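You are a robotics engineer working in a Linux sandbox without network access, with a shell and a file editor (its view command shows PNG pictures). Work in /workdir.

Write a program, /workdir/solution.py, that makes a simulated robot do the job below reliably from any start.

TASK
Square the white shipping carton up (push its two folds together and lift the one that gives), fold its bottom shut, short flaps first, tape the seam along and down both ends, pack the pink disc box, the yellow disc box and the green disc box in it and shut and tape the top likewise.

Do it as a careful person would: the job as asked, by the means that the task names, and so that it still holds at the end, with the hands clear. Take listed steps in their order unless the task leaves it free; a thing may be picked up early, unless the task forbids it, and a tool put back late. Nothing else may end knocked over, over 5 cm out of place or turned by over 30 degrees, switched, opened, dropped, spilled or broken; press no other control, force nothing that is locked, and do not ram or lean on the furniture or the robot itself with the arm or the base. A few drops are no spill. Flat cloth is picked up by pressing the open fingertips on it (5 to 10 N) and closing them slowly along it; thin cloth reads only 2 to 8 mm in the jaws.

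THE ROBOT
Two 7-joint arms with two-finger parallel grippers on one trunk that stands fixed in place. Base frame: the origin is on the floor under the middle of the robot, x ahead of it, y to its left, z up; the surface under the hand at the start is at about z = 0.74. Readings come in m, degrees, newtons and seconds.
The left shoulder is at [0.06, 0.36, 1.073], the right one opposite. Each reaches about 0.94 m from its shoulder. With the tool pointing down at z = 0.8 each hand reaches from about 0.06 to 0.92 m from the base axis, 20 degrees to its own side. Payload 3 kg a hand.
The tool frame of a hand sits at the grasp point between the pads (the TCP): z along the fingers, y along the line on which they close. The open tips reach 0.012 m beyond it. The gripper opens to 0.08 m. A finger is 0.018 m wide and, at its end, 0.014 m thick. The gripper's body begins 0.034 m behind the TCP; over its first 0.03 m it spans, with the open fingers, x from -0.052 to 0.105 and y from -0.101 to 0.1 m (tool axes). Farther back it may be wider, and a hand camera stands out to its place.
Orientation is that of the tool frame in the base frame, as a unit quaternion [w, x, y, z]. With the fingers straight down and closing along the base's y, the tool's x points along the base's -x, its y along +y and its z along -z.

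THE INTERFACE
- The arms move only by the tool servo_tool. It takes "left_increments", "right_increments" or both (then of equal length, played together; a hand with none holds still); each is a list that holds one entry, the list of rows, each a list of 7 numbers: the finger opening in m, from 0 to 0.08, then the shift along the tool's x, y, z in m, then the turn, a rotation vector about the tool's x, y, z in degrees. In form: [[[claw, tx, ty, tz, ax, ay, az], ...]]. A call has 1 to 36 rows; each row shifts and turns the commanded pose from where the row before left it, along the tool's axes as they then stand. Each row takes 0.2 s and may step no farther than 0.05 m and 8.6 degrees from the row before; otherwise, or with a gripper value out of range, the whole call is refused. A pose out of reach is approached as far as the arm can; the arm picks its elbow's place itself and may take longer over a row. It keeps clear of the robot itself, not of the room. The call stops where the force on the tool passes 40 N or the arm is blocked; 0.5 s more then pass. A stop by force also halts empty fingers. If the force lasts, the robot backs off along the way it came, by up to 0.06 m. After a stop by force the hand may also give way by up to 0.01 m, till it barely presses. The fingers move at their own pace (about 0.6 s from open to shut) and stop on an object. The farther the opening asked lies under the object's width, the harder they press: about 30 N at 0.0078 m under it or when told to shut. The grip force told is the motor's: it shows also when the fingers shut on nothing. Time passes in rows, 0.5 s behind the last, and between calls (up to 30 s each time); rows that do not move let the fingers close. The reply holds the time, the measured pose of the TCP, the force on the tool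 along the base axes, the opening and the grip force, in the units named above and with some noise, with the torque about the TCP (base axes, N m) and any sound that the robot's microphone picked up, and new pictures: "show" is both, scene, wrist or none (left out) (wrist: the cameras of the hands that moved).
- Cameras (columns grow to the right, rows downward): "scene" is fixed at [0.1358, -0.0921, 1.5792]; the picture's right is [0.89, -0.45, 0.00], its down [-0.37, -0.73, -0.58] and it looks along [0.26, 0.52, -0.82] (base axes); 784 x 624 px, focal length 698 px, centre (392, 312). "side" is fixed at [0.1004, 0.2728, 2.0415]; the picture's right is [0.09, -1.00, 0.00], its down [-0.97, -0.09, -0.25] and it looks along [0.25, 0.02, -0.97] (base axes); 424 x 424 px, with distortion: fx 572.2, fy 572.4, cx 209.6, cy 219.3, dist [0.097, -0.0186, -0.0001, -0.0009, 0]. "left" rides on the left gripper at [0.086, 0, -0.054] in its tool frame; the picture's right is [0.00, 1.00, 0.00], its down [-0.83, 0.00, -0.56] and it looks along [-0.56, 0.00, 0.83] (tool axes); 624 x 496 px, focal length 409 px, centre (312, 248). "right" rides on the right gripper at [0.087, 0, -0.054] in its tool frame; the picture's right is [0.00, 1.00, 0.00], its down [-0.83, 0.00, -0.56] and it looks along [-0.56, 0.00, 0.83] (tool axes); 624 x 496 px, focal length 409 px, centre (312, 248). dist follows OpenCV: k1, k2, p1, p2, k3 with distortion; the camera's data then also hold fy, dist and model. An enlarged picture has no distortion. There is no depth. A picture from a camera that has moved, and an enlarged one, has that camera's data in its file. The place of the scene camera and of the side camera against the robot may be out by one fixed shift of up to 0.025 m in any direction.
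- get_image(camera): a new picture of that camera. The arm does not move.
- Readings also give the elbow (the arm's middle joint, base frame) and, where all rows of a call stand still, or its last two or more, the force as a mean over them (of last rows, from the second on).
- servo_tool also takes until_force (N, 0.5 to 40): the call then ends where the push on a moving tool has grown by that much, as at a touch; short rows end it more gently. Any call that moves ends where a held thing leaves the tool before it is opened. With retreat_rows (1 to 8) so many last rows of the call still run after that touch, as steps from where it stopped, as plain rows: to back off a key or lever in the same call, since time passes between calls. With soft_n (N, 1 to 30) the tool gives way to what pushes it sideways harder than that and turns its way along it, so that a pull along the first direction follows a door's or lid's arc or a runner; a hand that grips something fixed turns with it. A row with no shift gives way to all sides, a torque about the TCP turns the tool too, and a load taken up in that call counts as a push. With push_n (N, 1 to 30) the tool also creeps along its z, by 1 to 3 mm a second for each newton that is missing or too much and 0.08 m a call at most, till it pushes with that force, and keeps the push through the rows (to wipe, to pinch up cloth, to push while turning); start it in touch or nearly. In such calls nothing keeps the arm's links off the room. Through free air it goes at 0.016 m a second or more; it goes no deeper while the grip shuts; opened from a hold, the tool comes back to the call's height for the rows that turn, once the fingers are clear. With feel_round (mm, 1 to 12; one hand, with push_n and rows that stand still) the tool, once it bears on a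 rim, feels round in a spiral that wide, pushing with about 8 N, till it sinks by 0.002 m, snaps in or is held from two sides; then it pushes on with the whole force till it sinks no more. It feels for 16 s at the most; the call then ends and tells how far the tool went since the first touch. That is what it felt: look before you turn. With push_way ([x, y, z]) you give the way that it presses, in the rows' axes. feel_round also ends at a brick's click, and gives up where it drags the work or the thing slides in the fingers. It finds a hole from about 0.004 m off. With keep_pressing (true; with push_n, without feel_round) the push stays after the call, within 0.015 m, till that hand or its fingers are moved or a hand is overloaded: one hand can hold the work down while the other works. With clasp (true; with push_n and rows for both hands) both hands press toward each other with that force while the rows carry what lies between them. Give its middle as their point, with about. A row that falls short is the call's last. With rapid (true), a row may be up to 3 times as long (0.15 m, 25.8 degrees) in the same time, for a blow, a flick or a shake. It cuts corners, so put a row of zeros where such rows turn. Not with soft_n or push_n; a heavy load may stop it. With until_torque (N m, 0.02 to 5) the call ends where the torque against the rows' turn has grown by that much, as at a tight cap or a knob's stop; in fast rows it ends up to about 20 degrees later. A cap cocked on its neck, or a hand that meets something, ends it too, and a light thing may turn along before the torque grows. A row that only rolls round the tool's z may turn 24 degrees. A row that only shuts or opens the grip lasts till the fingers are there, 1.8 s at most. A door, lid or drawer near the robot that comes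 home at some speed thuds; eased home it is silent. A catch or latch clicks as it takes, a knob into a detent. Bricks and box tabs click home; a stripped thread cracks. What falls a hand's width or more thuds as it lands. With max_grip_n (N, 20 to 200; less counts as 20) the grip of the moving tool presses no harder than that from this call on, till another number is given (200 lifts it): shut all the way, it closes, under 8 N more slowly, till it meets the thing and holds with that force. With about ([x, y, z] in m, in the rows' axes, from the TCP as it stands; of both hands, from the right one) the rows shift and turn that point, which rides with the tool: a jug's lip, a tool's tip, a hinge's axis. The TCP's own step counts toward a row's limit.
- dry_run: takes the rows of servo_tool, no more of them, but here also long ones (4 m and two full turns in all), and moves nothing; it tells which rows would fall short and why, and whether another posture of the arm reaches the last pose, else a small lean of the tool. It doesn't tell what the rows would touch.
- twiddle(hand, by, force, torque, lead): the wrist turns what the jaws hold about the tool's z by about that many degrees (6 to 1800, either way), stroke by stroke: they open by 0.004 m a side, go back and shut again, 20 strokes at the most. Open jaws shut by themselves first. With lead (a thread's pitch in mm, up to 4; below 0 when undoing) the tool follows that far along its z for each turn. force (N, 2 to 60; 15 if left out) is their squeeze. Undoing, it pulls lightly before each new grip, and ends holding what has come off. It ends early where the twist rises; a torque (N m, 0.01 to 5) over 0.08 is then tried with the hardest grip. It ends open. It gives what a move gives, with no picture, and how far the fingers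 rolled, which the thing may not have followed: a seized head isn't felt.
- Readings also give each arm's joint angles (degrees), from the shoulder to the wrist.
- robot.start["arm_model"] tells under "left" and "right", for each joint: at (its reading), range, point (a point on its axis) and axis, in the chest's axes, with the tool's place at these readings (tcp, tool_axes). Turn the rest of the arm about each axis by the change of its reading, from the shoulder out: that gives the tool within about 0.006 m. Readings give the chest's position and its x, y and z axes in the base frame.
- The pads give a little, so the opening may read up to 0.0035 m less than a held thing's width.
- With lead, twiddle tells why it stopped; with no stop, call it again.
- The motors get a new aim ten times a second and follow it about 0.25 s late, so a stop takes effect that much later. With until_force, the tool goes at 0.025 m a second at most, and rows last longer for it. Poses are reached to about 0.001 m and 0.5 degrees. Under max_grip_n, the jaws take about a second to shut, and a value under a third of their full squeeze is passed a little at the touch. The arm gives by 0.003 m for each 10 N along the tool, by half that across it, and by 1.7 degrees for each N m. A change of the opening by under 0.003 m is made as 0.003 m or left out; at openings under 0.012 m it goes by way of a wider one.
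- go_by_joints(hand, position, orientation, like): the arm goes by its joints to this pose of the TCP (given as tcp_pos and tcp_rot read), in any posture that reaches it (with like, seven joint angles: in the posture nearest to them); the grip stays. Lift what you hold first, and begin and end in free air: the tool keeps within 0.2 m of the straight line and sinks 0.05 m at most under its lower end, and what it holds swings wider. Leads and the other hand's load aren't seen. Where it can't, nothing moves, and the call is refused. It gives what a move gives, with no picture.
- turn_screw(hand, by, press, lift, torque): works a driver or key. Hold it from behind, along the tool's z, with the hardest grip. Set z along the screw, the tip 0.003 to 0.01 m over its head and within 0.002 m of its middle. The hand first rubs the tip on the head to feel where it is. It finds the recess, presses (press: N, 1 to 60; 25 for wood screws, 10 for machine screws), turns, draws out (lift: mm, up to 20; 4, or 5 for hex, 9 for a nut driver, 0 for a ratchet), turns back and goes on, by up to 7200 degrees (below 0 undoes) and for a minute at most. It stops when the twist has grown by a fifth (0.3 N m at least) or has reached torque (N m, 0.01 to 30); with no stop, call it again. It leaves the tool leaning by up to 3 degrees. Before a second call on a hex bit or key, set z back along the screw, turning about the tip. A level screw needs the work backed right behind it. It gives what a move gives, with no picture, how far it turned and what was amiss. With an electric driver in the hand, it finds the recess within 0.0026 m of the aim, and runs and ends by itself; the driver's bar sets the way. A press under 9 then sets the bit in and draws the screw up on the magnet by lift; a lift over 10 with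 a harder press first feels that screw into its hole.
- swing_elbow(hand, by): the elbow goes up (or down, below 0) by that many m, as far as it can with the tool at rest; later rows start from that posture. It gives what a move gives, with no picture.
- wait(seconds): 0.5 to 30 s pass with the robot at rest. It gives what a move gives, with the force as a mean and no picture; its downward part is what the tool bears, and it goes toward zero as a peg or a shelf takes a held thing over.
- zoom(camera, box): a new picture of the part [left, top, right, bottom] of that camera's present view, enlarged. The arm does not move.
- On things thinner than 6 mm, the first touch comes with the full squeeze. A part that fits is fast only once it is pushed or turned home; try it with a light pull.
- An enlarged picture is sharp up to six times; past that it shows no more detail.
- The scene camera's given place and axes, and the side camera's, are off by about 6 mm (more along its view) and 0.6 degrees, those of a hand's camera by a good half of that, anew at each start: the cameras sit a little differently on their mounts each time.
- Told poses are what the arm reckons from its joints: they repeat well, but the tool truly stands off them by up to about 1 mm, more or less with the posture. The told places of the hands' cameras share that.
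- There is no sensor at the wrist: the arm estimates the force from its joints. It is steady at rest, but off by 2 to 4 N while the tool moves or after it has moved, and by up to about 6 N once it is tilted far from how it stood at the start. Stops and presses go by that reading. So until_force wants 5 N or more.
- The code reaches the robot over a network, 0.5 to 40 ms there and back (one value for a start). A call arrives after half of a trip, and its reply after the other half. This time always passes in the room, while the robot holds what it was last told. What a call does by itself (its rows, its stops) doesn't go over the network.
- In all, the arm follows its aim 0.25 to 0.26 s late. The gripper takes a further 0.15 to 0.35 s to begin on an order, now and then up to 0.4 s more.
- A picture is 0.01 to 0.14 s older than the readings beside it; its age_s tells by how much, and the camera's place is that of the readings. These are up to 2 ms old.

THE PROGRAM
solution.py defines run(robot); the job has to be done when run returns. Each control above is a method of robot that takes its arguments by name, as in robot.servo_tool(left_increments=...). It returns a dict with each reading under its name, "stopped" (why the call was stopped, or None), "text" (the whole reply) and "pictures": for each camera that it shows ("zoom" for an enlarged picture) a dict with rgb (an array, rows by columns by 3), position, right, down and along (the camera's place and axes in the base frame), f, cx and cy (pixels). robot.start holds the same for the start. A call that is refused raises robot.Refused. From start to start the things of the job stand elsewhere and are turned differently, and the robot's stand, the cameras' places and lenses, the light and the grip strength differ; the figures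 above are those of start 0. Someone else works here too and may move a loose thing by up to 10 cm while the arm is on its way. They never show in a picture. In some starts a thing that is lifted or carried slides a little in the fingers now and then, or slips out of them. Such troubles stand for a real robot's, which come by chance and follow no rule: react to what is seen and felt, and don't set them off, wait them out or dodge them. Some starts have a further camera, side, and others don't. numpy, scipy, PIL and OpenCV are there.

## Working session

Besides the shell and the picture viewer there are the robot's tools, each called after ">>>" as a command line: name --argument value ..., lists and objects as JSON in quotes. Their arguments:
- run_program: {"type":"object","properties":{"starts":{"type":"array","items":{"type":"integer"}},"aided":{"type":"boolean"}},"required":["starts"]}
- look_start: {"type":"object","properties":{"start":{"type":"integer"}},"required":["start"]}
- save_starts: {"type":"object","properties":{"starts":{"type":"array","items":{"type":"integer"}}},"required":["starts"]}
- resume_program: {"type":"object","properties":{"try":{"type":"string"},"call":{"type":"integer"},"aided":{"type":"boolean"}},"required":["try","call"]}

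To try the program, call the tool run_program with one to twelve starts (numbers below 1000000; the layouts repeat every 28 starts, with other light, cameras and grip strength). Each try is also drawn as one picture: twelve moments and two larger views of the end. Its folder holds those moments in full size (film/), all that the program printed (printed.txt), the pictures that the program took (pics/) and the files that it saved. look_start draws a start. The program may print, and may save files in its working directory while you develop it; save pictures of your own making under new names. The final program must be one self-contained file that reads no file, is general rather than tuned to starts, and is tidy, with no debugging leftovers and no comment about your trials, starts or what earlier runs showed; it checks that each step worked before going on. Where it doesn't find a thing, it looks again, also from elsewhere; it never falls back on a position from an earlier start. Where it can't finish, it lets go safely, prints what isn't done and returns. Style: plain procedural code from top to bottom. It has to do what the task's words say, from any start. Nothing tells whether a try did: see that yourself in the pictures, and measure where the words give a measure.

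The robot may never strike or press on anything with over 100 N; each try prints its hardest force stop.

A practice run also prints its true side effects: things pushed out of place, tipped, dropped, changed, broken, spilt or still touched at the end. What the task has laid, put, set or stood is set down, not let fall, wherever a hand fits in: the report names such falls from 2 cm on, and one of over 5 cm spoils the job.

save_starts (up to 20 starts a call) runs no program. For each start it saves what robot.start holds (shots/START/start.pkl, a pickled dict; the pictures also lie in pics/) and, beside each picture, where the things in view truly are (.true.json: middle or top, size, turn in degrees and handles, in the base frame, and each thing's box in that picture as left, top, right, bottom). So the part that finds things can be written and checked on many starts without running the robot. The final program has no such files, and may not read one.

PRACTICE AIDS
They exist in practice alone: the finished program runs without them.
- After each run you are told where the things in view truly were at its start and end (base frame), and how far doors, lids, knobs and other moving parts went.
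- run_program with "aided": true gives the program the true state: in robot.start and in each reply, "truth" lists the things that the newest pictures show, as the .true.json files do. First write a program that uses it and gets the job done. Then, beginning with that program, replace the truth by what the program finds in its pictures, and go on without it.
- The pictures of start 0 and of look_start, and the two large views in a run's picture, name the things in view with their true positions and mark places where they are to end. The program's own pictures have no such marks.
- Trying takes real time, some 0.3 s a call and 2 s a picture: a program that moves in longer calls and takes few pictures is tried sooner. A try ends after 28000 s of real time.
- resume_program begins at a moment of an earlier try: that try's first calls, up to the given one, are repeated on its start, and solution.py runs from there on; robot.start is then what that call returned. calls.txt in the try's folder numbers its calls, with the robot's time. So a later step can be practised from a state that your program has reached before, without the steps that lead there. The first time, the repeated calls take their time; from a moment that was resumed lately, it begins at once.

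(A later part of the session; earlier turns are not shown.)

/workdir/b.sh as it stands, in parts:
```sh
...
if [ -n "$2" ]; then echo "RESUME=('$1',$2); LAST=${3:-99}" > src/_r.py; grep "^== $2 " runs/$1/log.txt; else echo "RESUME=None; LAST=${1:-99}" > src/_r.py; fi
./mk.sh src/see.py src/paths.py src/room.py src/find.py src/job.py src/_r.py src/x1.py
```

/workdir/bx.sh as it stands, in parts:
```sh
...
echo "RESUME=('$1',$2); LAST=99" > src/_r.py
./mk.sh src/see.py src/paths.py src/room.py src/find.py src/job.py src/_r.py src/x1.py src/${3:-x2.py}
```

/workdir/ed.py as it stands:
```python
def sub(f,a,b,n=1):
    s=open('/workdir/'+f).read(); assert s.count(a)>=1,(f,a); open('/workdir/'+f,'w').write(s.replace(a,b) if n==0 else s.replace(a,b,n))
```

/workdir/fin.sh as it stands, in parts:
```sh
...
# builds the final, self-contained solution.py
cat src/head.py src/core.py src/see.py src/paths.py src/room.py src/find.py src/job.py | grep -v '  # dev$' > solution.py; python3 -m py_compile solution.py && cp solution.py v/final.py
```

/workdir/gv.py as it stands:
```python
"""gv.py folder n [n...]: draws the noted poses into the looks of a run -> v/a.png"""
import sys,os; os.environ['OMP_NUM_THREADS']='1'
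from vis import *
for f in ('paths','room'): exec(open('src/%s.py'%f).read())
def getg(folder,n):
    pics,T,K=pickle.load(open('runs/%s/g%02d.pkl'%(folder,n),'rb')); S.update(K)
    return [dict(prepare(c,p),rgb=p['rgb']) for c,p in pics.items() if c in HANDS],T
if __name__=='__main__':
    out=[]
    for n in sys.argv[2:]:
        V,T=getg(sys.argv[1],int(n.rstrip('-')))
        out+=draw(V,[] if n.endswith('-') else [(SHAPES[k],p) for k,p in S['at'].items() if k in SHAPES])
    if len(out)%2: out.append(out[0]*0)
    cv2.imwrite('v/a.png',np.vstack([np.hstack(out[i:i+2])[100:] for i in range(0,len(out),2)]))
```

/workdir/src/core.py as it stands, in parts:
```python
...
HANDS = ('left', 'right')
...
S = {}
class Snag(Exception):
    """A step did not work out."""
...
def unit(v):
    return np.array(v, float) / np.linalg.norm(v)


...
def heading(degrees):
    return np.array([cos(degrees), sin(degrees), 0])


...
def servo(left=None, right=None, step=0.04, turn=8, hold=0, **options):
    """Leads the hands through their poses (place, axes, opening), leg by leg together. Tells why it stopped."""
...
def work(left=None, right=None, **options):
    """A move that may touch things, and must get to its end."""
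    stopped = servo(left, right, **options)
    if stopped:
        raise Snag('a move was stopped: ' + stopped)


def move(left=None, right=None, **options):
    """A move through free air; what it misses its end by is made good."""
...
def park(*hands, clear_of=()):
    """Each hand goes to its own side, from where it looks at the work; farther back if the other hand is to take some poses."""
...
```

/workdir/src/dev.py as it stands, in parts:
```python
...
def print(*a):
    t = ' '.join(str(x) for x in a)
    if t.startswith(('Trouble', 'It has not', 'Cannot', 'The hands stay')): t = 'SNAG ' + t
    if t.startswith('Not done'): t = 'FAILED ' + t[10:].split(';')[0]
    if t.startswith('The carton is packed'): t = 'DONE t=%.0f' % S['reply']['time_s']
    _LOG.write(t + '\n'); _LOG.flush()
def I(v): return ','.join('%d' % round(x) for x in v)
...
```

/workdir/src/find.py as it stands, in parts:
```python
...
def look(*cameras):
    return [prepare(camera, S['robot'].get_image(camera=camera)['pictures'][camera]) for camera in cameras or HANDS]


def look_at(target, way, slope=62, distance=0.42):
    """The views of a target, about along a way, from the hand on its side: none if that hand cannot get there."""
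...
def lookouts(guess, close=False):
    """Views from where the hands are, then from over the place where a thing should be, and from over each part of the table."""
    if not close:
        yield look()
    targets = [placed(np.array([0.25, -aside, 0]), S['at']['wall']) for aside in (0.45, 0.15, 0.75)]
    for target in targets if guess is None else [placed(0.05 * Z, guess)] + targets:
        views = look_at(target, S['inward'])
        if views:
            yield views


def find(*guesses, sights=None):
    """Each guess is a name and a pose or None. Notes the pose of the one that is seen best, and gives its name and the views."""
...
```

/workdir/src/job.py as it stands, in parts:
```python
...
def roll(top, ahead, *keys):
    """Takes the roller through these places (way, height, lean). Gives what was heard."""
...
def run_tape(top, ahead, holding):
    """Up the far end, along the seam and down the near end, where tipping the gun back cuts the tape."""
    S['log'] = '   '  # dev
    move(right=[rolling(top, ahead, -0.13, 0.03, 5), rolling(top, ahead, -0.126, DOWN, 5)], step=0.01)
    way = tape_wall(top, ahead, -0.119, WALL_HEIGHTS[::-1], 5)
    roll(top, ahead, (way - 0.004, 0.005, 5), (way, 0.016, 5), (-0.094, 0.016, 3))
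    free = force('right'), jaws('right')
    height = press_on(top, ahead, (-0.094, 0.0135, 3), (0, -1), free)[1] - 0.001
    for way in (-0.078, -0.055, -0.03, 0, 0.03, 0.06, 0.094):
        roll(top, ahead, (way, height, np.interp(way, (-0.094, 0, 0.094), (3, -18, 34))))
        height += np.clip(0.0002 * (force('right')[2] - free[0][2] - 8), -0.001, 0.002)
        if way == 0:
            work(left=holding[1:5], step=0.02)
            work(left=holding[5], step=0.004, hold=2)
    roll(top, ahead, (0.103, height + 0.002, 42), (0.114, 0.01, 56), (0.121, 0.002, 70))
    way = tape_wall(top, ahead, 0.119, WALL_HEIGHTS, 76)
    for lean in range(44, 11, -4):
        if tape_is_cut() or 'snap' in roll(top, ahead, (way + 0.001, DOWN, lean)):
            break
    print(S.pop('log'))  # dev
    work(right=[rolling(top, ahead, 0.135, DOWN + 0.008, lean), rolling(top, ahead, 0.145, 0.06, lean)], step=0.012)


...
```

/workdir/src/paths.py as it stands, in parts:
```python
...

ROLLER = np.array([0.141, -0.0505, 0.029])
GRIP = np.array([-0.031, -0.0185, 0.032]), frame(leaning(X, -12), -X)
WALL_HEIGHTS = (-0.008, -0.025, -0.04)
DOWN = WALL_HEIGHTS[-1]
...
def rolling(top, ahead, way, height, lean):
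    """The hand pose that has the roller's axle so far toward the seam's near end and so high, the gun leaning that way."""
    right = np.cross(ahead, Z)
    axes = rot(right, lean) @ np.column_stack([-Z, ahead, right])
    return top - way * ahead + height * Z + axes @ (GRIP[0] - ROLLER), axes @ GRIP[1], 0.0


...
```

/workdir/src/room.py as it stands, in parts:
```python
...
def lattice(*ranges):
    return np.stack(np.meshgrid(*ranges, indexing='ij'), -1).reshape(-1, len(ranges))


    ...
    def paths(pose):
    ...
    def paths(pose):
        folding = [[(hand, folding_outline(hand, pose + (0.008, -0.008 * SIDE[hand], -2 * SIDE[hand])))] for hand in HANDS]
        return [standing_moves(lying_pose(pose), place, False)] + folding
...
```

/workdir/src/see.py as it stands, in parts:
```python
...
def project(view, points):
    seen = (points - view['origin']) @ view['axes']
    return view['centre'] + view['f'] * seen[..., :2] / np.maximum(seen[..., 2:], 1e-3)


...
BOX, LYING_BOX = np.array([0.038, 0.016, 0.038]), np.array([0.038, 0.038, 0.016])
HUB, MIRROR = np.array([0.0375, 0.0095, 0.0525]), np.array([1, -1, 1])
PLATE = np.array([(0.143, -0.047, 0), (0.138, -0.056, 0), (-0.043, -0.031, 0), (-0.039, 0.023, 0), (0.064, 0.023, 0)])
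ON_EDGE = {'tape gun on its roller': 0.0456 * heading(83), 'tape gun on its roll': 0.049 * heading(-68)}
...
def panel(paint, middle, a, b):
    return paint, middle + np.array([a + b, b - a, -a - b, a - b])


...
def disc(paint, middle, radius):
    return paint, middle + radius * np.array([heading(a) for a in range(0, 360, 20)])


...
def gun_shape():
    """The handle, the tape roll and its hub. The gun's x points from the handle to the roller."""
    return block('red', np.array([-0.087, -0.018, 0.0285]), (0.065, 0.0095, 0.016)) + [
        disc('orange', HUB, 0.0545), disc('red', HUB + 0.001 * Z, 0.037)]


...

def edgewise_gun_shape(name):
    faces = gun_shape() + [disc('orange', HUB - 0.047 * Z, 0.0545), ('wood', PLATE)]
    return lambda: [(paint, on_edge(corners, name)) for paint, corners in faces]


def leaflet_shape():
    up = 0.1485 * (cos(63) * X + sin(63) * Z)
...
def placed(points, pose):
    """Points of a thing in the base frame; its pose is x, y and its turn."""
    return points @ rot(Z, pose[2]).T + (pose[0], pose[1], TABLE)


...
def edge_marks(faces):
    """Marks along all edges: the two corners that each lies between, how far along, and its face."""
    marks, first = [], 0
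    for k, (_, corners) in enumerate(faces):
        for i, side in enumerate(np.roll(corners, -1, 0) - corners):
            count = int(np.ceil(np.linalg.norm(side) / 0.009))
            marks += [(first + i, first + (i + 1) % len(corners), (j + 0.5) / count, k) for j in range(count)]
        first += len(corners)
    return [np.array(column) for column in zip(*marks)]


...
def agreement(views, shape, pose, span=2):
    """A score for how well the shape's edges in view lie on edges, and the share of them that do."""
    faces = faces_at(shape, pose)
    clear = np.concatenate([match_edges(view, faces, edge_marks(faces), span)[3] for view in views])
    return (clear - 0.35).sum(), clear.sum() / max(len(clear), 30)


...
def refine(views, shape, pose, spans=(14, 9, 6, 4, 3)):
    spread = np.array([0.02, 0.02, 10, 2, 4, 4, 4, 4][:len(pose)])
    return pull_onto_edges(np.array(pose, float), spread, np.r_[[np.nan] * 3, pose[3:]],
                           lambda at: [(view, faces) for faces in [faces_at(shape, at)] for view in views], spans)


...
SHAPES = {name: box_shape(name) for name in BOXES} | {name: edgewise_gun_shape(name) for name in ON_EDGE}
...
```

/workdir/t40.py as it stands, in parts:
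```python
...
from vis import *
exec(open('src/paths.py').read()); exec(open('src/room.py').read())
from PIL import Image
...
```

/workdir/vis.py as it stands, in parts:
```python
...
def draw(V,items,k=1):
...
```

```bash
cd /workdir; cat > t61.py <<'E'
import os,re,sys; os.environ['OMP_NUM_THREADS']='1'
from gv import *
cases=[('113_start99','tape gun on its roller',(.592,-.303,13)),('115_start99','tape gun on its roller',(.575,-.231,21)),('114_start100','tape gun on its roll',(.817,-.046,162)),('117_start100','tape gun on its roll',(.841,.029,141)),('130_start146','tape gun on its roll',(.730,.111,172))]
out=[]
for F,name,p in cases:
    fs=sorted(glob.glob('runs/%s/g*.pkl'%F)); k=0
    for f in fs:
        n=int(f.split('/g')[1][:-4])
        if F=='130_start146' and not 19<n<25: continue
        V,T=getg(F,n)
        for v in V:
            pose=refine([v],SHAPES[name],np.array(p,float),(6,4,3))
            if same(pose,p) if 0 else np.linalg.norm(pose[:2]-p[:2])<0.008 and abs(pose[2]-p[2])<4:
                sc,sh=agreement([v],SHAPES[name],pose)
                if sh>0.28 and k<4:
                    k+=1; print(F,n,v['camera'],I(pose*(1e3,1e3,1)),round(sc),round(sh,2))
                    im=draw([v],[(SHAPES[name],pose)],1.5)[0][::-1,::-1]; c=(project(v,placed(0.05*Z,pose))*1.5).astype(int).clip(0,700)
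                    im=np.pad(im,((190,400),(190,400),(0,0))); out.append(im[c[1]:c[1]+380,c[0]:c[0]+380])
while len(out)%5: out.append(out[0]*0)
cv2.imwrite('v/a.png',np.vstack([np.hstack(out[i:i+5]) for i in range(0,len(out),5)]))
E
python3 t61.py
python3 - <<'E'
from ed import sub
sub('src/see.py','''def edgewise_gun_shape(name):
    faces = gun_shape() + [disc('orange', HUB - 0.047 * Z, 0.0545), ('wood', PLATE)]
''','''def edgewise_gun_shape(name):
    """Unpainted panels inside the roll hide what its tread hides."""
    faces = gun_shape() + [disc('orange', HUB - 0.047 * Z, 0.0545), ('', PLATE)]
    faces += [panel('', HUB - 0.0235 * Z, 0.05 * heading(a), 0.022 * Z) for a in range(0, 180, 30)]
    faces += [panel('orange', ROLLER, 0.012 * unit(np.cross(Z, ON_EDGE[name])), 0.024 * Z)]
''')
sub('src/see.py','''    for k, (_, corners) in enumerate(faces):
        for i, side in enumerate(np.roll(corners, -1, 0) - corners):
            count = int(np.ceil(np.linalg.norm(side) / 0.009))
''','''    for k, (paint, corners) in enumerate(faces):
        for i, side in enumerate(np.roll(corners, -1, 0) - corners):
            count = int(np.ceil(np.linalg.norm(side) / 0.009)) if paint else 0
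''')
sub('src/see.py','''    """Marks along all edges: the''','''    """Marks along all painted edges: the''')
sub('src/see.py','''HUB, MIRROR = np.array([0.0375, 0.0095, 0.0525]), np.array([1, -1, 1])''','''HUB, ROLLER, MIRROR = np.array([0.0375, 0.0095, 0.0525]), np.array([0.141, -0.0505, 0.029]), np.array([1, -1, 1])''')
sub('src/paths.py','''ROLLER = np.array([0.141, -0.0505, 0.029])
''','')
E
echo; python3 t61.py
```

```text
115_start99 53 right 575,-231,21 60 0.66
115_start99 54 right 574,-231,20 6 0.39
115_start99 55 right 574,-232,20 -4 0.32
115_start99 56 right 575,-231,20 48 0.59
117_start100 63 right 842,28,140 43 0.53
117_start100 64 right 842,28,140 -4 0.31
117_start100 65 left 839,31,140 13 0.42
117_start100 65 right 841,29,140 50 0.54
130_start146 20 right 731,111,172 1 0.35
130_start146 23 right 727,110,173 -12 0.29
130_start146 24 right 729,111,173 27 0.46

115_start99 53 right 575,-231,21 43 0.68
115_start99 54 right 577,-231,20 25 0.59
115_start99 55 right 574,-232,20 12 0.51
115_start99 56 right 575,-231,21 40 0.66
117_start100 63 right 841,28,140 55 0.6
117_start100 64 right 843,28,140 4 0.39
117_start100 65 left 838,31,140 23 0.53
117_start100 65 right 842,29,140 59 0.63
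130_start146 20 right 728,110,172 13 0.43
130_start146 21 left 724,110,175 3 0.38
130_start146 23 right 729,109,172 2 0.36
130_start146 24 left 727,109,171 -5 0.31
```

View /workdir/v/a.png

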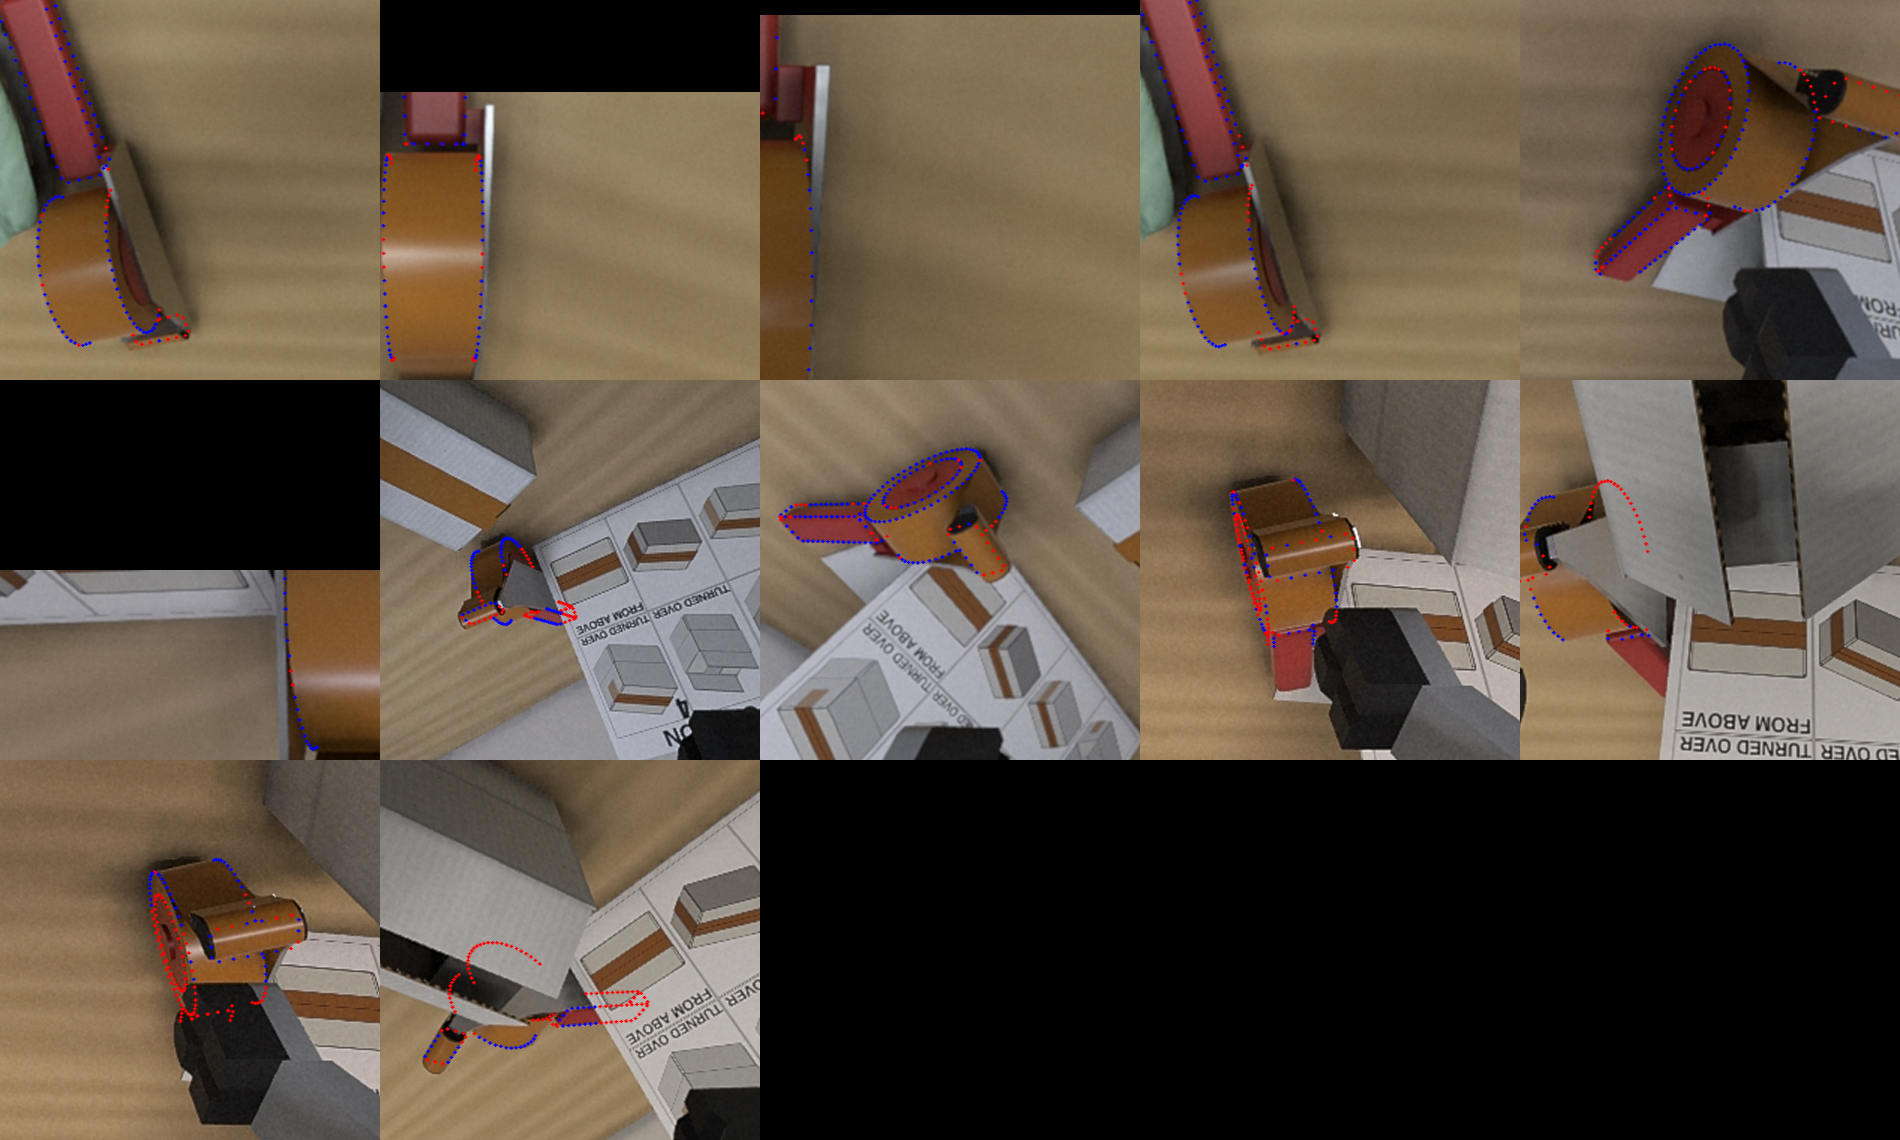

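```bash
cd /workdir; python3 - <<'E'
from ed import sub
sub('src/find.py','''    targets = [placed(np.array([0.25, -aside, 0]), S['at']['wall']) for aside in (0.45, 0.15, 0.75)]
    for target in targets if guess is None else [placed(0.05 * Z, guess)] + targets:
        views = look_at(target, S['inward'])
        if views:
            yield views
''','''    targets = list(placed(lattice((0.25, 0.42), (-0.45, -0.75, -0.15), [0]), S['at']['wall']))
    for target in targets if guess is None else [placed(0.05 * Z, guess)] + targets:
        views = look_at(target, S['inward'])
        if views:
            yield views
    park(*HANDS)
    yield look()
''')
sub('src/core.py','''    stopped = servo(left, right, **options)
    if stopped:
        raise Snag('a move was stopped: ' + stopped)
''','''    before, stopped = len(S['heard']), servo(left, right, **options)
    if stopped:
        raise Snag('a move was stopped: ' + stopped)
    if S['held'] and 'thud' in S['heard'][before:]:
        raise Snag('a thing has slid in the hand')
''')
sub('src/job.py',"move(right=[rolling(top, ahead, -0.13, 0.03, 5), rolling(top, ahead, -0.126, DOWN, 5)], step=0.01)",
"""move(right=rolling(top, ahead, -0.13, 0.03, 5), step=0.01)
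    move(right=rolling(top, ahead, -0.126, DOWN, 5), step=0.005, until_force=15)""")
E
cat b.sh src/x1.py; sed -n 160,172p runs/130_start146/calls.txt; grep -n "377\.3" runs/130_start146/calls.txt
```

```text
#!/bin/bash
# b.sh [folder step] [last]: builds solution.py, for a fresh or a resumed run
if [ -n "$2" ]; then echo "RESUME=('$1',$2); LAST=${3:-99}" > src/_r.py; grep "^== $2 " runs/$1/log.txt; else echo "RESUME=None; LAST=${1:-99}" > src/_r.py; fi
./mk.sh src/see.py src/paths.py src/room.py src/find.py src/job.py src/_r.py src/x1.py


def RESUMING(robot, to_do):
    S['k'] = -1
    if RESUME:
        folder, first = RESUME
        S.update(pickle.load(open('/workdir/runs/%s/state%02d.pkl' % (folder, first), 'rb'))); take_reply(robot.start)
        for h in HANDS:
            if np.linalg.norm(measured(h)[0] - S[h][0]) > 0.005: sync(h)
        del to_do[:first]; S['k'] = first - 1
    S['robot'] = Spy(robot)
def CRASHED():
    import traceback; print('SNAG', traceback.format_exc())
_begin = begin
def begin(robot):
    if RESUME:
        s0 = pickle.load(open('/workdir/shots/0/start.pkl', 'rb'))
        for k in ('arm_model', 'chest position'): robot.start.setdefault(k, s0[k])
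    _begin(robot)
160 413.3 s get_image
161 416.9 s servo_tool
162 417.8 s servo_tool
163 419.9 s servo_tool
164 420.0 s get_image
165 421.5 s get_image
166 423.1 s wait
167 424.8 s servo_tool
168 426.5 s servo_tool
169 427.2 s servo_tool
170 427.9 s servo_tool
171 429.9 s servo_tool
172 431.5 s servo_tool
137:137 377.3 s servo_tool
```

```bash
cd /workdir; ./b.sh 130_start146 6 7
```

```text
== 6 tape the bottom t=340 call=117 g=14 cpu=54
```

>>> resume_program --try "130_start146" --call 117

```text
start 146: the program ran to its end; ended at 756 s after 208 calls; force stops 0; side effects: none; picture: runs/131_start146/film.png
truly, at the start (base frame, m): white shipping carton middle [0.515, 0.25, 0.741], turned -8.0 degrees; disc box middle [0.685, 0.446, 0.778], turned -130.0 degrees; white shipping carton inside top [0.509, 0.206, 0.813], turned -8.0 degrees; disc box middle [0.575, 0.428, 0.778], turned -130.0 degrees; disc box middle [0.475, 0.501, 0.778], turned -166.0 degrees; white shipping carton left top flap middle [0.497, 0.336, 0.747], turned to 0.0 degrees (shut 90.0, open 0.0); white shipping carton front top flap middle [0.527, 0.335, 0.742], turned to 0.0 degrees (shut 90.0, open 0.0); white shipping carton left wall middle [0.485, 0.255, 0.747], turned to 2.0 degrees (shut 90.0, open 0.0); white shipping carton left bottom flap middle [0.473, 0.174, 0.747], turned to 0.0 degrees (shut 90.0, open 0.0); white shipping carton front bottom flap middle [0.503, 0.166, 0.741], turned to 0.0 degrees (shut 90.0, open 0.0); white shipping carton back top flap middle [0.666, 0.315, 0.75], turned to 0.0 degrees (shut 90.0, open 0.0); white shipping carton back bottom flap middle [0.641, 0.146, 0.75], turned to 0.0 degrees (shut 90.0, open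 0.0); red tape gun middle [0.626, -0.116, 0.769], turned 23.0 degrees; white shipping carton back wall middle [0.653, 0.23, 0.75], turned to 178.0 degrees (shut 90.0, open 0.0)
truly, at the end (base frame, m): white shipping carton middle [0.516, 0.207, 0.86], turned -173.0 degrees; disc box middle [0.685, 0.446, 0.778], turned -130.0 degrees; white shipping carton inside top [0.525, 0.136, 0.905], turned -173.0 degrees; disc box middle [0.575, 0.428, 0.778], turned -130.0 degrees; disc box middle [0.475, 0.501, 0.778], turned -166.0 degrees; white shipping carton front bottom flap middle [0.52, 0.172, 0.91], turned to 90.3 degrees (shut 90.0, open 0.0); white shipping carton right bottom flap middle [0.459, 0.128, 0.907], turned to 90.0 degrees (shut 90.0, open 0.0); white shipping carton back bottom flap middle [0.529, 0.1, 0.91], turned to 90.1 degrees (shut 90.0, open 0.0); white shipping carton right wall middle [0.424, 0.123, 0.86], turned to 89.8 degrees (shut 90.0, open 0.0); white shipping carton back wall middle [0.533, 0.065, 0.86], turned to 90.2 degrees (shut 90.0, open 0.0); white shipping carton left bottom flap middle [0.59, 0.144, 0.907], turned to 90.0 degrees (shut 90.0, open 0.0); white shipping carton left wall middle [0.625, 0.148, 0.86], turned to 89.8 degrees (shut 90.0, open 0.0)
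truly, parts that move: white shipping carton left top flap turns from 90 (shut) to 0 (open) degrees: 0 at the start, 0 to 0 on the way, 0 at the end; white shipping carton front top flap turns from 90 (shut) to 0 (open) degrees: 0 at the start, 0 to 2.3 on the way, 1.4 at the end; white shipping carton left wall turns from 90 (shut) to 0 (open) degrees: 2 at the start, 2 to 131.6 on the way, 89.8 at the end; white shipping carton left bottom flap turns from 90 (shut) to 0 (open) degrees: 0 at the start, 0 to 105.4 on the way, 90 at the end; white shipping carton front bottom flap turns from 90 (shut) to 0 (open) degrees: 0 at the start, -1.5 to 90.3 on the way, 90.3 at the end; white shipping carton back top flap turns from 90 (shut) to 0 (open) degrees: 0 at the start, 0 to 2.7 on the way, 1 at the end; white shipping carton back bottom flap turns from 90 (shut) to 0 (open) degrees: 0 at the start, -1.5 to 90.3 on the way, 90.1 at the end; white shipping carton back wall turns from 90 (shut) to 0 (open) degrees: 178 at the start, 48.4 to 178 on the way, 90.2 at the end
```

```bash
cd /workdir; cut -c1-220 runs/131_start146/log.txt
```

```text
== 6 tape the bottom t=341 call=117 g=14 cpu=0
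  see tapegun 624,-114,22 q0.86 
   reach right rank 1.6 s 15,11,6,99,-1,82,-1 -> 14,29,9,111,-5,52,3 
   reach left rank 2.0 J 8,-19,22,134,8,64,31 -> 31,8,-20,137,67,45,-126 
  again stanslee 522,134,6,0,86,82,51,52 q0.79 
  again tapegun 623,-115,22 q0.88 
     !! t=376.9 heard: thud
     !! t=376.9 stopped in row 31 (right hand): the held thing left the tool; the commanded pose is now the measured one
SNAG Trouble while trying to tape the bottom: a move was stopped: stopped in row 31 (right hand): the held thing left the tool; the commanded pose is now the measured one.
   <snag>
[snag] t=376.9 | L p=448,127,926 e=1,0,6 F=-1,0,6 q=7,-2,24,146,2,36,36 | R p=587,0,1120 e=0,0,0 F=-3,0,2 g=0.0 q=-8,21,27,115,98,86,34
     !! t=379.5 stopped in row 1 (right hand): the held thing left the tool; the commanded pose is now the measured one
  see stanslee 522,135,6,0,86,80,52,52 q0.61 
     truth 
     tape [0.0, 0.0]
SNAG It has not worked to tape the bottom.
  see tapegunonitsroll 785,106,160 q0.45 
  see tapegunonitsroll 833,49,134 q0.45 
  see tapegunonitsroll 784,106,160 q0.52 
  again tapegunonitsroll 783,104,160 q0.51 
   shift: topple tape gun on its roll 784,106,160
  see tapegun 647,-147,24 q0.79 
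  again tapegun 646,-147,24 q0.96 
  again tapegun 645,-147,24 q0.87 
[down] t=490.2 | R p=604,-143,775 e=0,0,0 F=0,2,-4 g=21.9
  see tapegun 625,-114,22 q0.68 
   reach right rank 1.7 s 10,11,12,99,-2,82,0 -> 8,29,14,111,-9,53,5 
   reach left rank 1.7 s 0,-20,29,134,11,64,29 -> 22,7,-10,137,66,43,-125 
  again stanslee 522,134,6,0,87,82,51,53 q0.78 
  again tapegun 625,-114,22 q0.87 
     !! t=523.6 stopped in row 5 (right hand): the held thing left the tool; the commanded pose is now the measured one
SNAG Trouble while trying to tape the bottom: a move was stopped: stopped in row 5 (right hand): the held thing left the tool; the commanded pose is now the measured one.
   <snag>
[snag] t=523.6 | L p=447,128,926 e=-1,2,6 F=0,1,6 q=0,-3,32,146,3,36,36 | R p=606,-142,852 e=0,0,0 F=0,1,-1 g=0.0 q=12,30,11,109,-7,54,4
  see stanslee 522,135,7,0,87,80,52,52 q0.61 
     truth 
     tape [0.0, 0.0]
SNAG It has not worked to tape the bottom.
  see tapegun 615,-144,23 q0.82 
  again tapegun 614,-144,22 q0.96 
  again tapegun 613,-144,22 q0.89 
[down] t=577.7 | R p=606,-142,772 e=0,0,0 F=2,1,-3 g=21.9
  see tapegun 628,-113,21 q0.63 
   reach right rank 1.7 s 7,12,15,98,-3,83,2 -> 6,30,17,110,-10,53,8 
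   reach left rank 1.7 s -6,-21,34,134,13,65,27 -> 15,7,-3,137,65,43,-125 
  again stanslee 521,134,6,0,86,81,51,53 q0.79 
  again tapegun 629,-113,21 q0.88 
     !! t=704.2 heard: snap
    119,40:-2 119,40:-2 118,40:-1 116,40:0 114,40:2 113,40:3R 113,25:2R 113,8:0R 94,16:-2 94,14:1R 78,12:5R 55,12:5R 30,12:4R 0,12:3R 30,11:5RR 60,11:8R 94,11:4RR 121,2:-2 119,8:-1 119,8:-2 118,8:-3 116,8:-3 114,8:-4 113
[down] t=725.9 | R p=608,-142,773 e=0,0,0 F=-1,0,-1 g=21.9
  see stanslee 524,136,8,0,87,80,69,69 q0.51 
     truth 
     tape [1.0, 1.0]
     tape [1.0, 1.0]
     tape [1.0]
== 7 put the tape gun back t=743 call=318 g=44 cpu=29
FAILED lay the carton down
```

```bash
cd /workdir; ./b.sh; cp -r src old/src131; python3 -c "import ast;ast.parse(open('solution.py').read())"
```

```text
(no output)
```

>>> run_program --starts '[154,155,156,157,158,159,160,161,162,163,164,166]'

```text
start 154: the program ran to its end; ended at 1110 s after 441 calls; force stops 0; side effects: none; picture: runs/132_start154/film.png
truly, at the start (base frame, m): white shipping carton middle [0.554, 0.197, 0.741], turned -64.0 degrees; disc box middle [0.476, 0.436, 0.778], turned -168.0 degrees; white shipping carton inside top [0.514, 0.178, 0.813], turned -64.0 degrees; disc box middle [0.596, 0.514, 0.778], turned -165.0 degrees; disc box middle [0.699, 0.489, 0.778], turned 118.0 degrees; white shipping carton back bottom flap middle [0.539, 0.034, 0.75], turned to 0.0 degrees (shut 90.0, open 0.0); white shipping carton front bottom flap middle [0.477, 0.16, 0.741], turned to 0.0 degrees (shut 90.0, open 0.0); white shipping carton left bottom flap middle [0.467, 0.188, 0.747], turned to 0.0 degrees (shut 90.0, open 0.0); white shipping carton right bottom flap middle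 [0.555, 0.009, 0.744], turned to -0.0 degrees (shut 90.0, open 0.0); white shipping carton left top flap middle [0.614, 0.261, 0.747], turned to 0.0 degrees (shut 90.0, open 0.0); white shipping carton left wall middle [0.54, 0.224, 0.747], turned to 2.0 degrees (shut 90.0, open 0.0); white shipping carton back wall middle [0.615, 0.072, 0.75], turned to 178.0 degrees (shut 90.0, open 0.0); white shipping carton front top flap middle [0.63, 0.235, 0.741], turned to 0.0 degrees (shut 90.0, open 0.0); white shipping carton right wall middle [0.629, 0.045, 0.744], turned to 2.0 degrees (shut 90.0, open 0.0); red tape gun middle [0.615, -0.101, 0.769], turned -2.0 degrees
truly, at the end (base frame, m): white shipping carton middle [0.569, 0.194, 0.791], turned -6.0 degrees; disc box middle [0.614, 0.143, 0.784], turned -6.0 degrees; white shipping carton inside top [0.562, 0.123, 0.747], turned -6.0 degrees; disc box middle [0.606, 0.09, 0.784], turned -6.0 degrees; disc box middle [0.518, 0.154, 0.784], turned 174.0 degrees; white shipping carton back top flap middle [0.558, 0.087, 0.841], turned to 90.1 degrees (shut 90.0, open 0.0); white shipping carton left top flap middle [0.496, 0.129, 0.838], turned to 90.0 degrees (shut 90.0, open 0.0); white shipping carton front top flap middle [0.565, 0.158, 0.841], turned to 90.3 degrees (shut 90.0, open 0.0); white shipping carton back wall middle [0.554, 0.051, 0.791], turned to 90.2 degrees (shut 90.0, open 0.0); white shipping carton right top flap middle [0.627, 0.116, 0.838], turned to 90.0 degrees (shut 90.0, open 0.0); white shipping carton left wall middle [0.461, 0.133, 0.791], turned to 89.8 degrees (shut 90.0, open 0.0)
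truly, parts that move: white shipping carton back bottom flap turns from 90 (shut) to 0 (open) degrees: 0 at the start, -1.7 to 90.3 on the way, 90 at the end; white shipping carton front bottom flap turns from 90 (shut) to 0 (open) degrees: 0 at the start, -1.5 to 90.3 on the way, 90 at the end; white shipping carton left bottom flap turns from 90 (shut) to 0 (open) degrees: 0 at the start, 0 to 107.2 on the way, 89.7 at the end; white shipping carton right bottom flap turns from 90 (shut) to 0 (open) degrees: -0 at the start, -0 to 108 on the way, 89.7 at the end; white shipping carton left top flap turns from 90 (shut) to 0 (open) degrees: 0 at the start, 0 to 100.5 on the way, 90 at the end; white shipping carton left wall turns from 90 (shut) to 0 (open) degrees: 2 at the start, 2 to 131.2 on the way, 89.8 at the end; white shipping carton back wall turns from 90 (shut) to 0 (open) degrees: 178 at the start, 48.8 to 178 on the way, 90.2 at the end; white shipping carton front top flap turns from 90 (shut) to 0 (open) degrees: 0 at the start, -107.6 to 90.3 on the way, 90.3 at the end

start 155: the program ran to its end; ended at 1017 s after 409 calls; force stops 0; side effects: none; picture: runs/132_start155/film.png
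truly, at the start (base frame, m): white shipping carton middle [0.616, 0.177, 0.741], turned -89.0 degrees; disc box middle [0.368, 0.404, 0.778], turned -144.0 degrees; white shipping carton inside top [0.571, 0.176, 0.813], turned -89.0 degrees; disc box middle [0.529, 0.37, 0.778], turned -178.0 degrees; disc box middle [0.673, 0.362, 0.778], turned 105.0 degrees; white shipping carton back bottom flap middle [0.533, 0.035, 0.75], turned to 0.0 degrees (shut 90.0, open 0.0); white shipping carton right bottom flap middle [0.537, 0.005, 0.744], turned to -0.0 degrees (shut 90.0, open 0.0); white shipping carton back wall middle [0.618, 0.037, 0.75], turned to 178.0 degrees (shut 90.0, open 0.0); white shipping carton front bottom flap middle [0.53, 0.175, 0.741], turned to 0.0 degrees (shut 90.0, open 0.0); white shipping carton right wall middle [0.619, 0.007, 0.744], turned to 2.0 degrees (shut 90.0, open 0.0); white shipping carton left bottom flap middle [0.533, 0.205, 0.747], turned to 0.0 degrees (shut 90.0, open 0.0); white shipping carton left wall middle [0.615, 0.207, 0.747], turned to 2.0 degrees (shut 90.0, open 0.0); white shipping carton back top flap middle [0.704, 0.039, 0.75], turned to 0.0 degrees (shut 90.0, open 0.0); white shipping carton right top flap middle [0.701, 0.009, 0.744], turned to -0.0 degrees (shut 90.0, open 0.0); red tape gun middle [0.561, -0.201, 0.769], turned 11.0 degrees; white shipping carton front top flap middle [0.701, 0.179, 0.741], turned to 0.0 degrees (shut 90.0, open 0.0)
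truly, at the end (base frame, m): white shipping carton middle [0.516, 0.143, 0.791], turned 2.0 degrees; white shipping carton inside top [0.518, 0.072, 0.747], turned 2.0 degrees; disc box middle [0.57, 0.044, 0.784], turned 2.0 degrees; disc box middle [0.475, 0.095, 0.784], turned 3.0 degrees; white shipping carton back top flap middle [0.52, 0.036, 0.841], turned to 90.1 degrees (shut 90.0, open 0.0); white shipping carton left top flap middle [0.452, 0.07, 0.838], turned to 90.0 degrees (shut 90.0, open 0.0); white shipping carton front top flap middle [0.517, 0.108, 0.841], turned to 90.3 degrees (shut 90.0, open 0.0); white shipping carton right top flap middle [0.584, 0.074, 0.838], turned to 90.0 degrees (shut 90.0, open 0.0); white shipping carton back wall middle [0.521, 0.0, 0.791], turned to 90.2 degrees (shut 90.0, open 0.0); white shipping carton left wall middle [0.417, 0.068, 0.791], turned to 89.8 degrees (shut 90.0, open 0.0)
truly, parts that move: white shipping carton back bottom flap turns from 90 (shut) to 0 (open) degrees: 0 at the start, -1.5 to 90.3 on the way, 90 at the end; white shipping carton right bottom flap turns from 90 (shut) to 0 (open) degrees: -0 at the start, -0 to 106.2 on the way, 89.7 at the end; white shipping carton back wall turns from 90 (shut) to 0 (open) degrees: 178 at the start, 48.7 to 178 on the way, 90.2 at the end; white shipping carton front bottom flap turns from 90 (shut) to 0 (open) degrees: 0 at the start, -1.5 to 90.3 on the way, 90 at the end; white shipping carton right wall turns from 90 (shut) to 0 (open) degrees: 2 at the start, 2 to 131.3 on the way, 89.8 at the end; white shipping carton left bottom flap turns from 90 (shut) to 0 (open) degrees: 0 at the start, 0 to 108.7 on the way, 89.7 at the end;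 white shipping carton left wall turns from 90 (shut) to 0 (open) degrees: 2 at the start, 2 to 131.3 on the way, 89.8 at the end; white shipping carton back top flap turns from 90 (shut) to 0 (open) degrees: 0 at the start, -107 to 90.4 on the way, 90.1 at the end

start 156: the program ran to its end; ended at 1138 s after 482 calls; force stops 0; side effects: tape gun is still touched; picture: runs/132_start156/film.png
truly, at the start (base frame, m): white shipping carton middle [0.614, 0.145, 0.741], turned -89.0 degrees; disc box middle [0.677, 0.457, 0.778], turned -19.0 degrees; white shipping carton inside top [0.569, 0.144, 0.813], turned -89.0 degrees; disc box middle [0.486, 0.396, 0.778], turned 99.0 degrees; disc box middle [0.634, 0.346, 0.778], turned 15.0 degrees; white shipping carton back bottom flap middle [0.53, 0.004, 0.75], turned to 0.0 degrees (shut 90.0, open 0.0); white shipping carton right bottom flap middle [0.534, -0.026, 0.744], turned to -0.0 degrees (shut 90.0, open 0.0); white shipping carton front bottom flap middle [0.528, 0.144, 0.741], turned to 0.0 degrees (shut 90.0, open 0.0); white shipping carton left bottom flap middle [0.531, 0.174, 0.747], turned to 0.0 degrees (shut 90.0, open 0.0); white shipping carton back wall middle [0.616, 0.005, 0.75], turned to 178.0 degrees (shut 90.0, open 0.0); white shipping carton right wall middle [0.616, -0.025, 0.744], turned to 2.0 degrees (shut 90.0, open 0.0); white shipping carton left wall middle [0.613, 0.175, 0.747], turned to 2.0 degrees (shut 90.0, open 0.0); white shipping carton back top flap middle [0.701, 0.006, 0.75], turned to 0.0 degrees (shut 90.0, open 0.0)
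truly, at the end (base frame, m): white shipping carton middle [0.546, 0.172, 0.791], turned 11.0 degrees; disc box middle [0.604, 0.138, 0.784], turned -169.0 degrees; white shipping carton inside top [0.56, 0.102, 0.747], turned 11.0 degrees; disc box middle [0.609, 0.085, 0.784], turned -170.0 degrees; disc box middle [0.508, 0.119, 0.784], turned 11.0 degrees; red tape gun middle [0.729, 0.026, 1.053], turned -87.0 degrees; white shipping carton front top flap middle [0.551, 0.147, 0.866], turned to 45.2 degrees (shut 90.0, open 0.0); white shipping carton back top flap middle [0.57, 0.057, 0.866], turned to 45.5 degrees (shut 90.0, open 0.0); white shipping carton left top flap middle [0.496, 0.089, 0.84], turned to 86.4 degrees (shut 90.0, open 0.0); white shipping carton right top flap middle [0.625, 0.115, 0.84], turned to 86.4 degrees (shut 90.0, open 0.0); white shipping carton left wall middle [0.461, 0.082, 0.791], turned to 89.8 degrees (shut 90.0, open 0.0); white shipping carton back wall middle [0.575, 0.032, 0.791], turned to 90.2 degrees (shut 90.0, open 0.0); white shipping carton right wall middle [0.66, 0.122, 0.791], turned to 89.8 degrees (shut 90.0, open 0.0); white shipping carton left bottom flap middle [0.496, 0.089, 0.745], turned to 89.7 degrees (shut 90.0, open 0.0); white shipping carton front bottom flap middle [0.553, 0.137, 0.741], turned to 90.0 degrees (shut 90.0, open 0.0); white shipping carton back bottom flap middle [0.568, 0.067, 0.741], turned to 90.0 degrees (shut 90.0, open 0.0)
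truly, parts that move: white shipping carton back bottom flap turns from 90 (shut) to 0 (open) degrees: 0 at the start, -1.7 to 90.3 on the way, 90 at the end; white shipping carton right bottom flap turns from 90 (shut) to 0 (open) degrees: -0 at the start, -0 to 107.2 on the way, 89.7 at the end; white shipping carton front bottom flap turns from 90 (shut) to 0 (open) degrees: 0 at the start, -1.5 to 90.3 on the way, 90 at the end; white shipping carton left bottom flap turns from 90 (shut) to 0 (open) degrees: 0 at the start, 0 to 107.5 on the way, 89.7 at the end; white shipping carton back wall turns from 90 (shut) to 0 (open) degrees: 178 at the start, 48.6 to 178 on the way, 90.2 at the end; white shipping carton right wall turns from 90 (shut) to 0 (open) degrees: 2 at the start, 2 to 131.4 on the way, 89.8 at the end; white shipping carton left wall turns from 90 (shut) to 0 (open) degrees: 2 at the start, 2 to 131.4 on the way, 89.8 at the end; white shipping carton back top flap turns from 90 (shut) to 0 (open) degrees: 0 at the start, -106.6 to 90.3 on the way, 45.5 at the end

start 157: the program ran to its end; ended at 1193 s after 481 calls; force stops 0; side effects: none; picture: runs/132_start157/film.png
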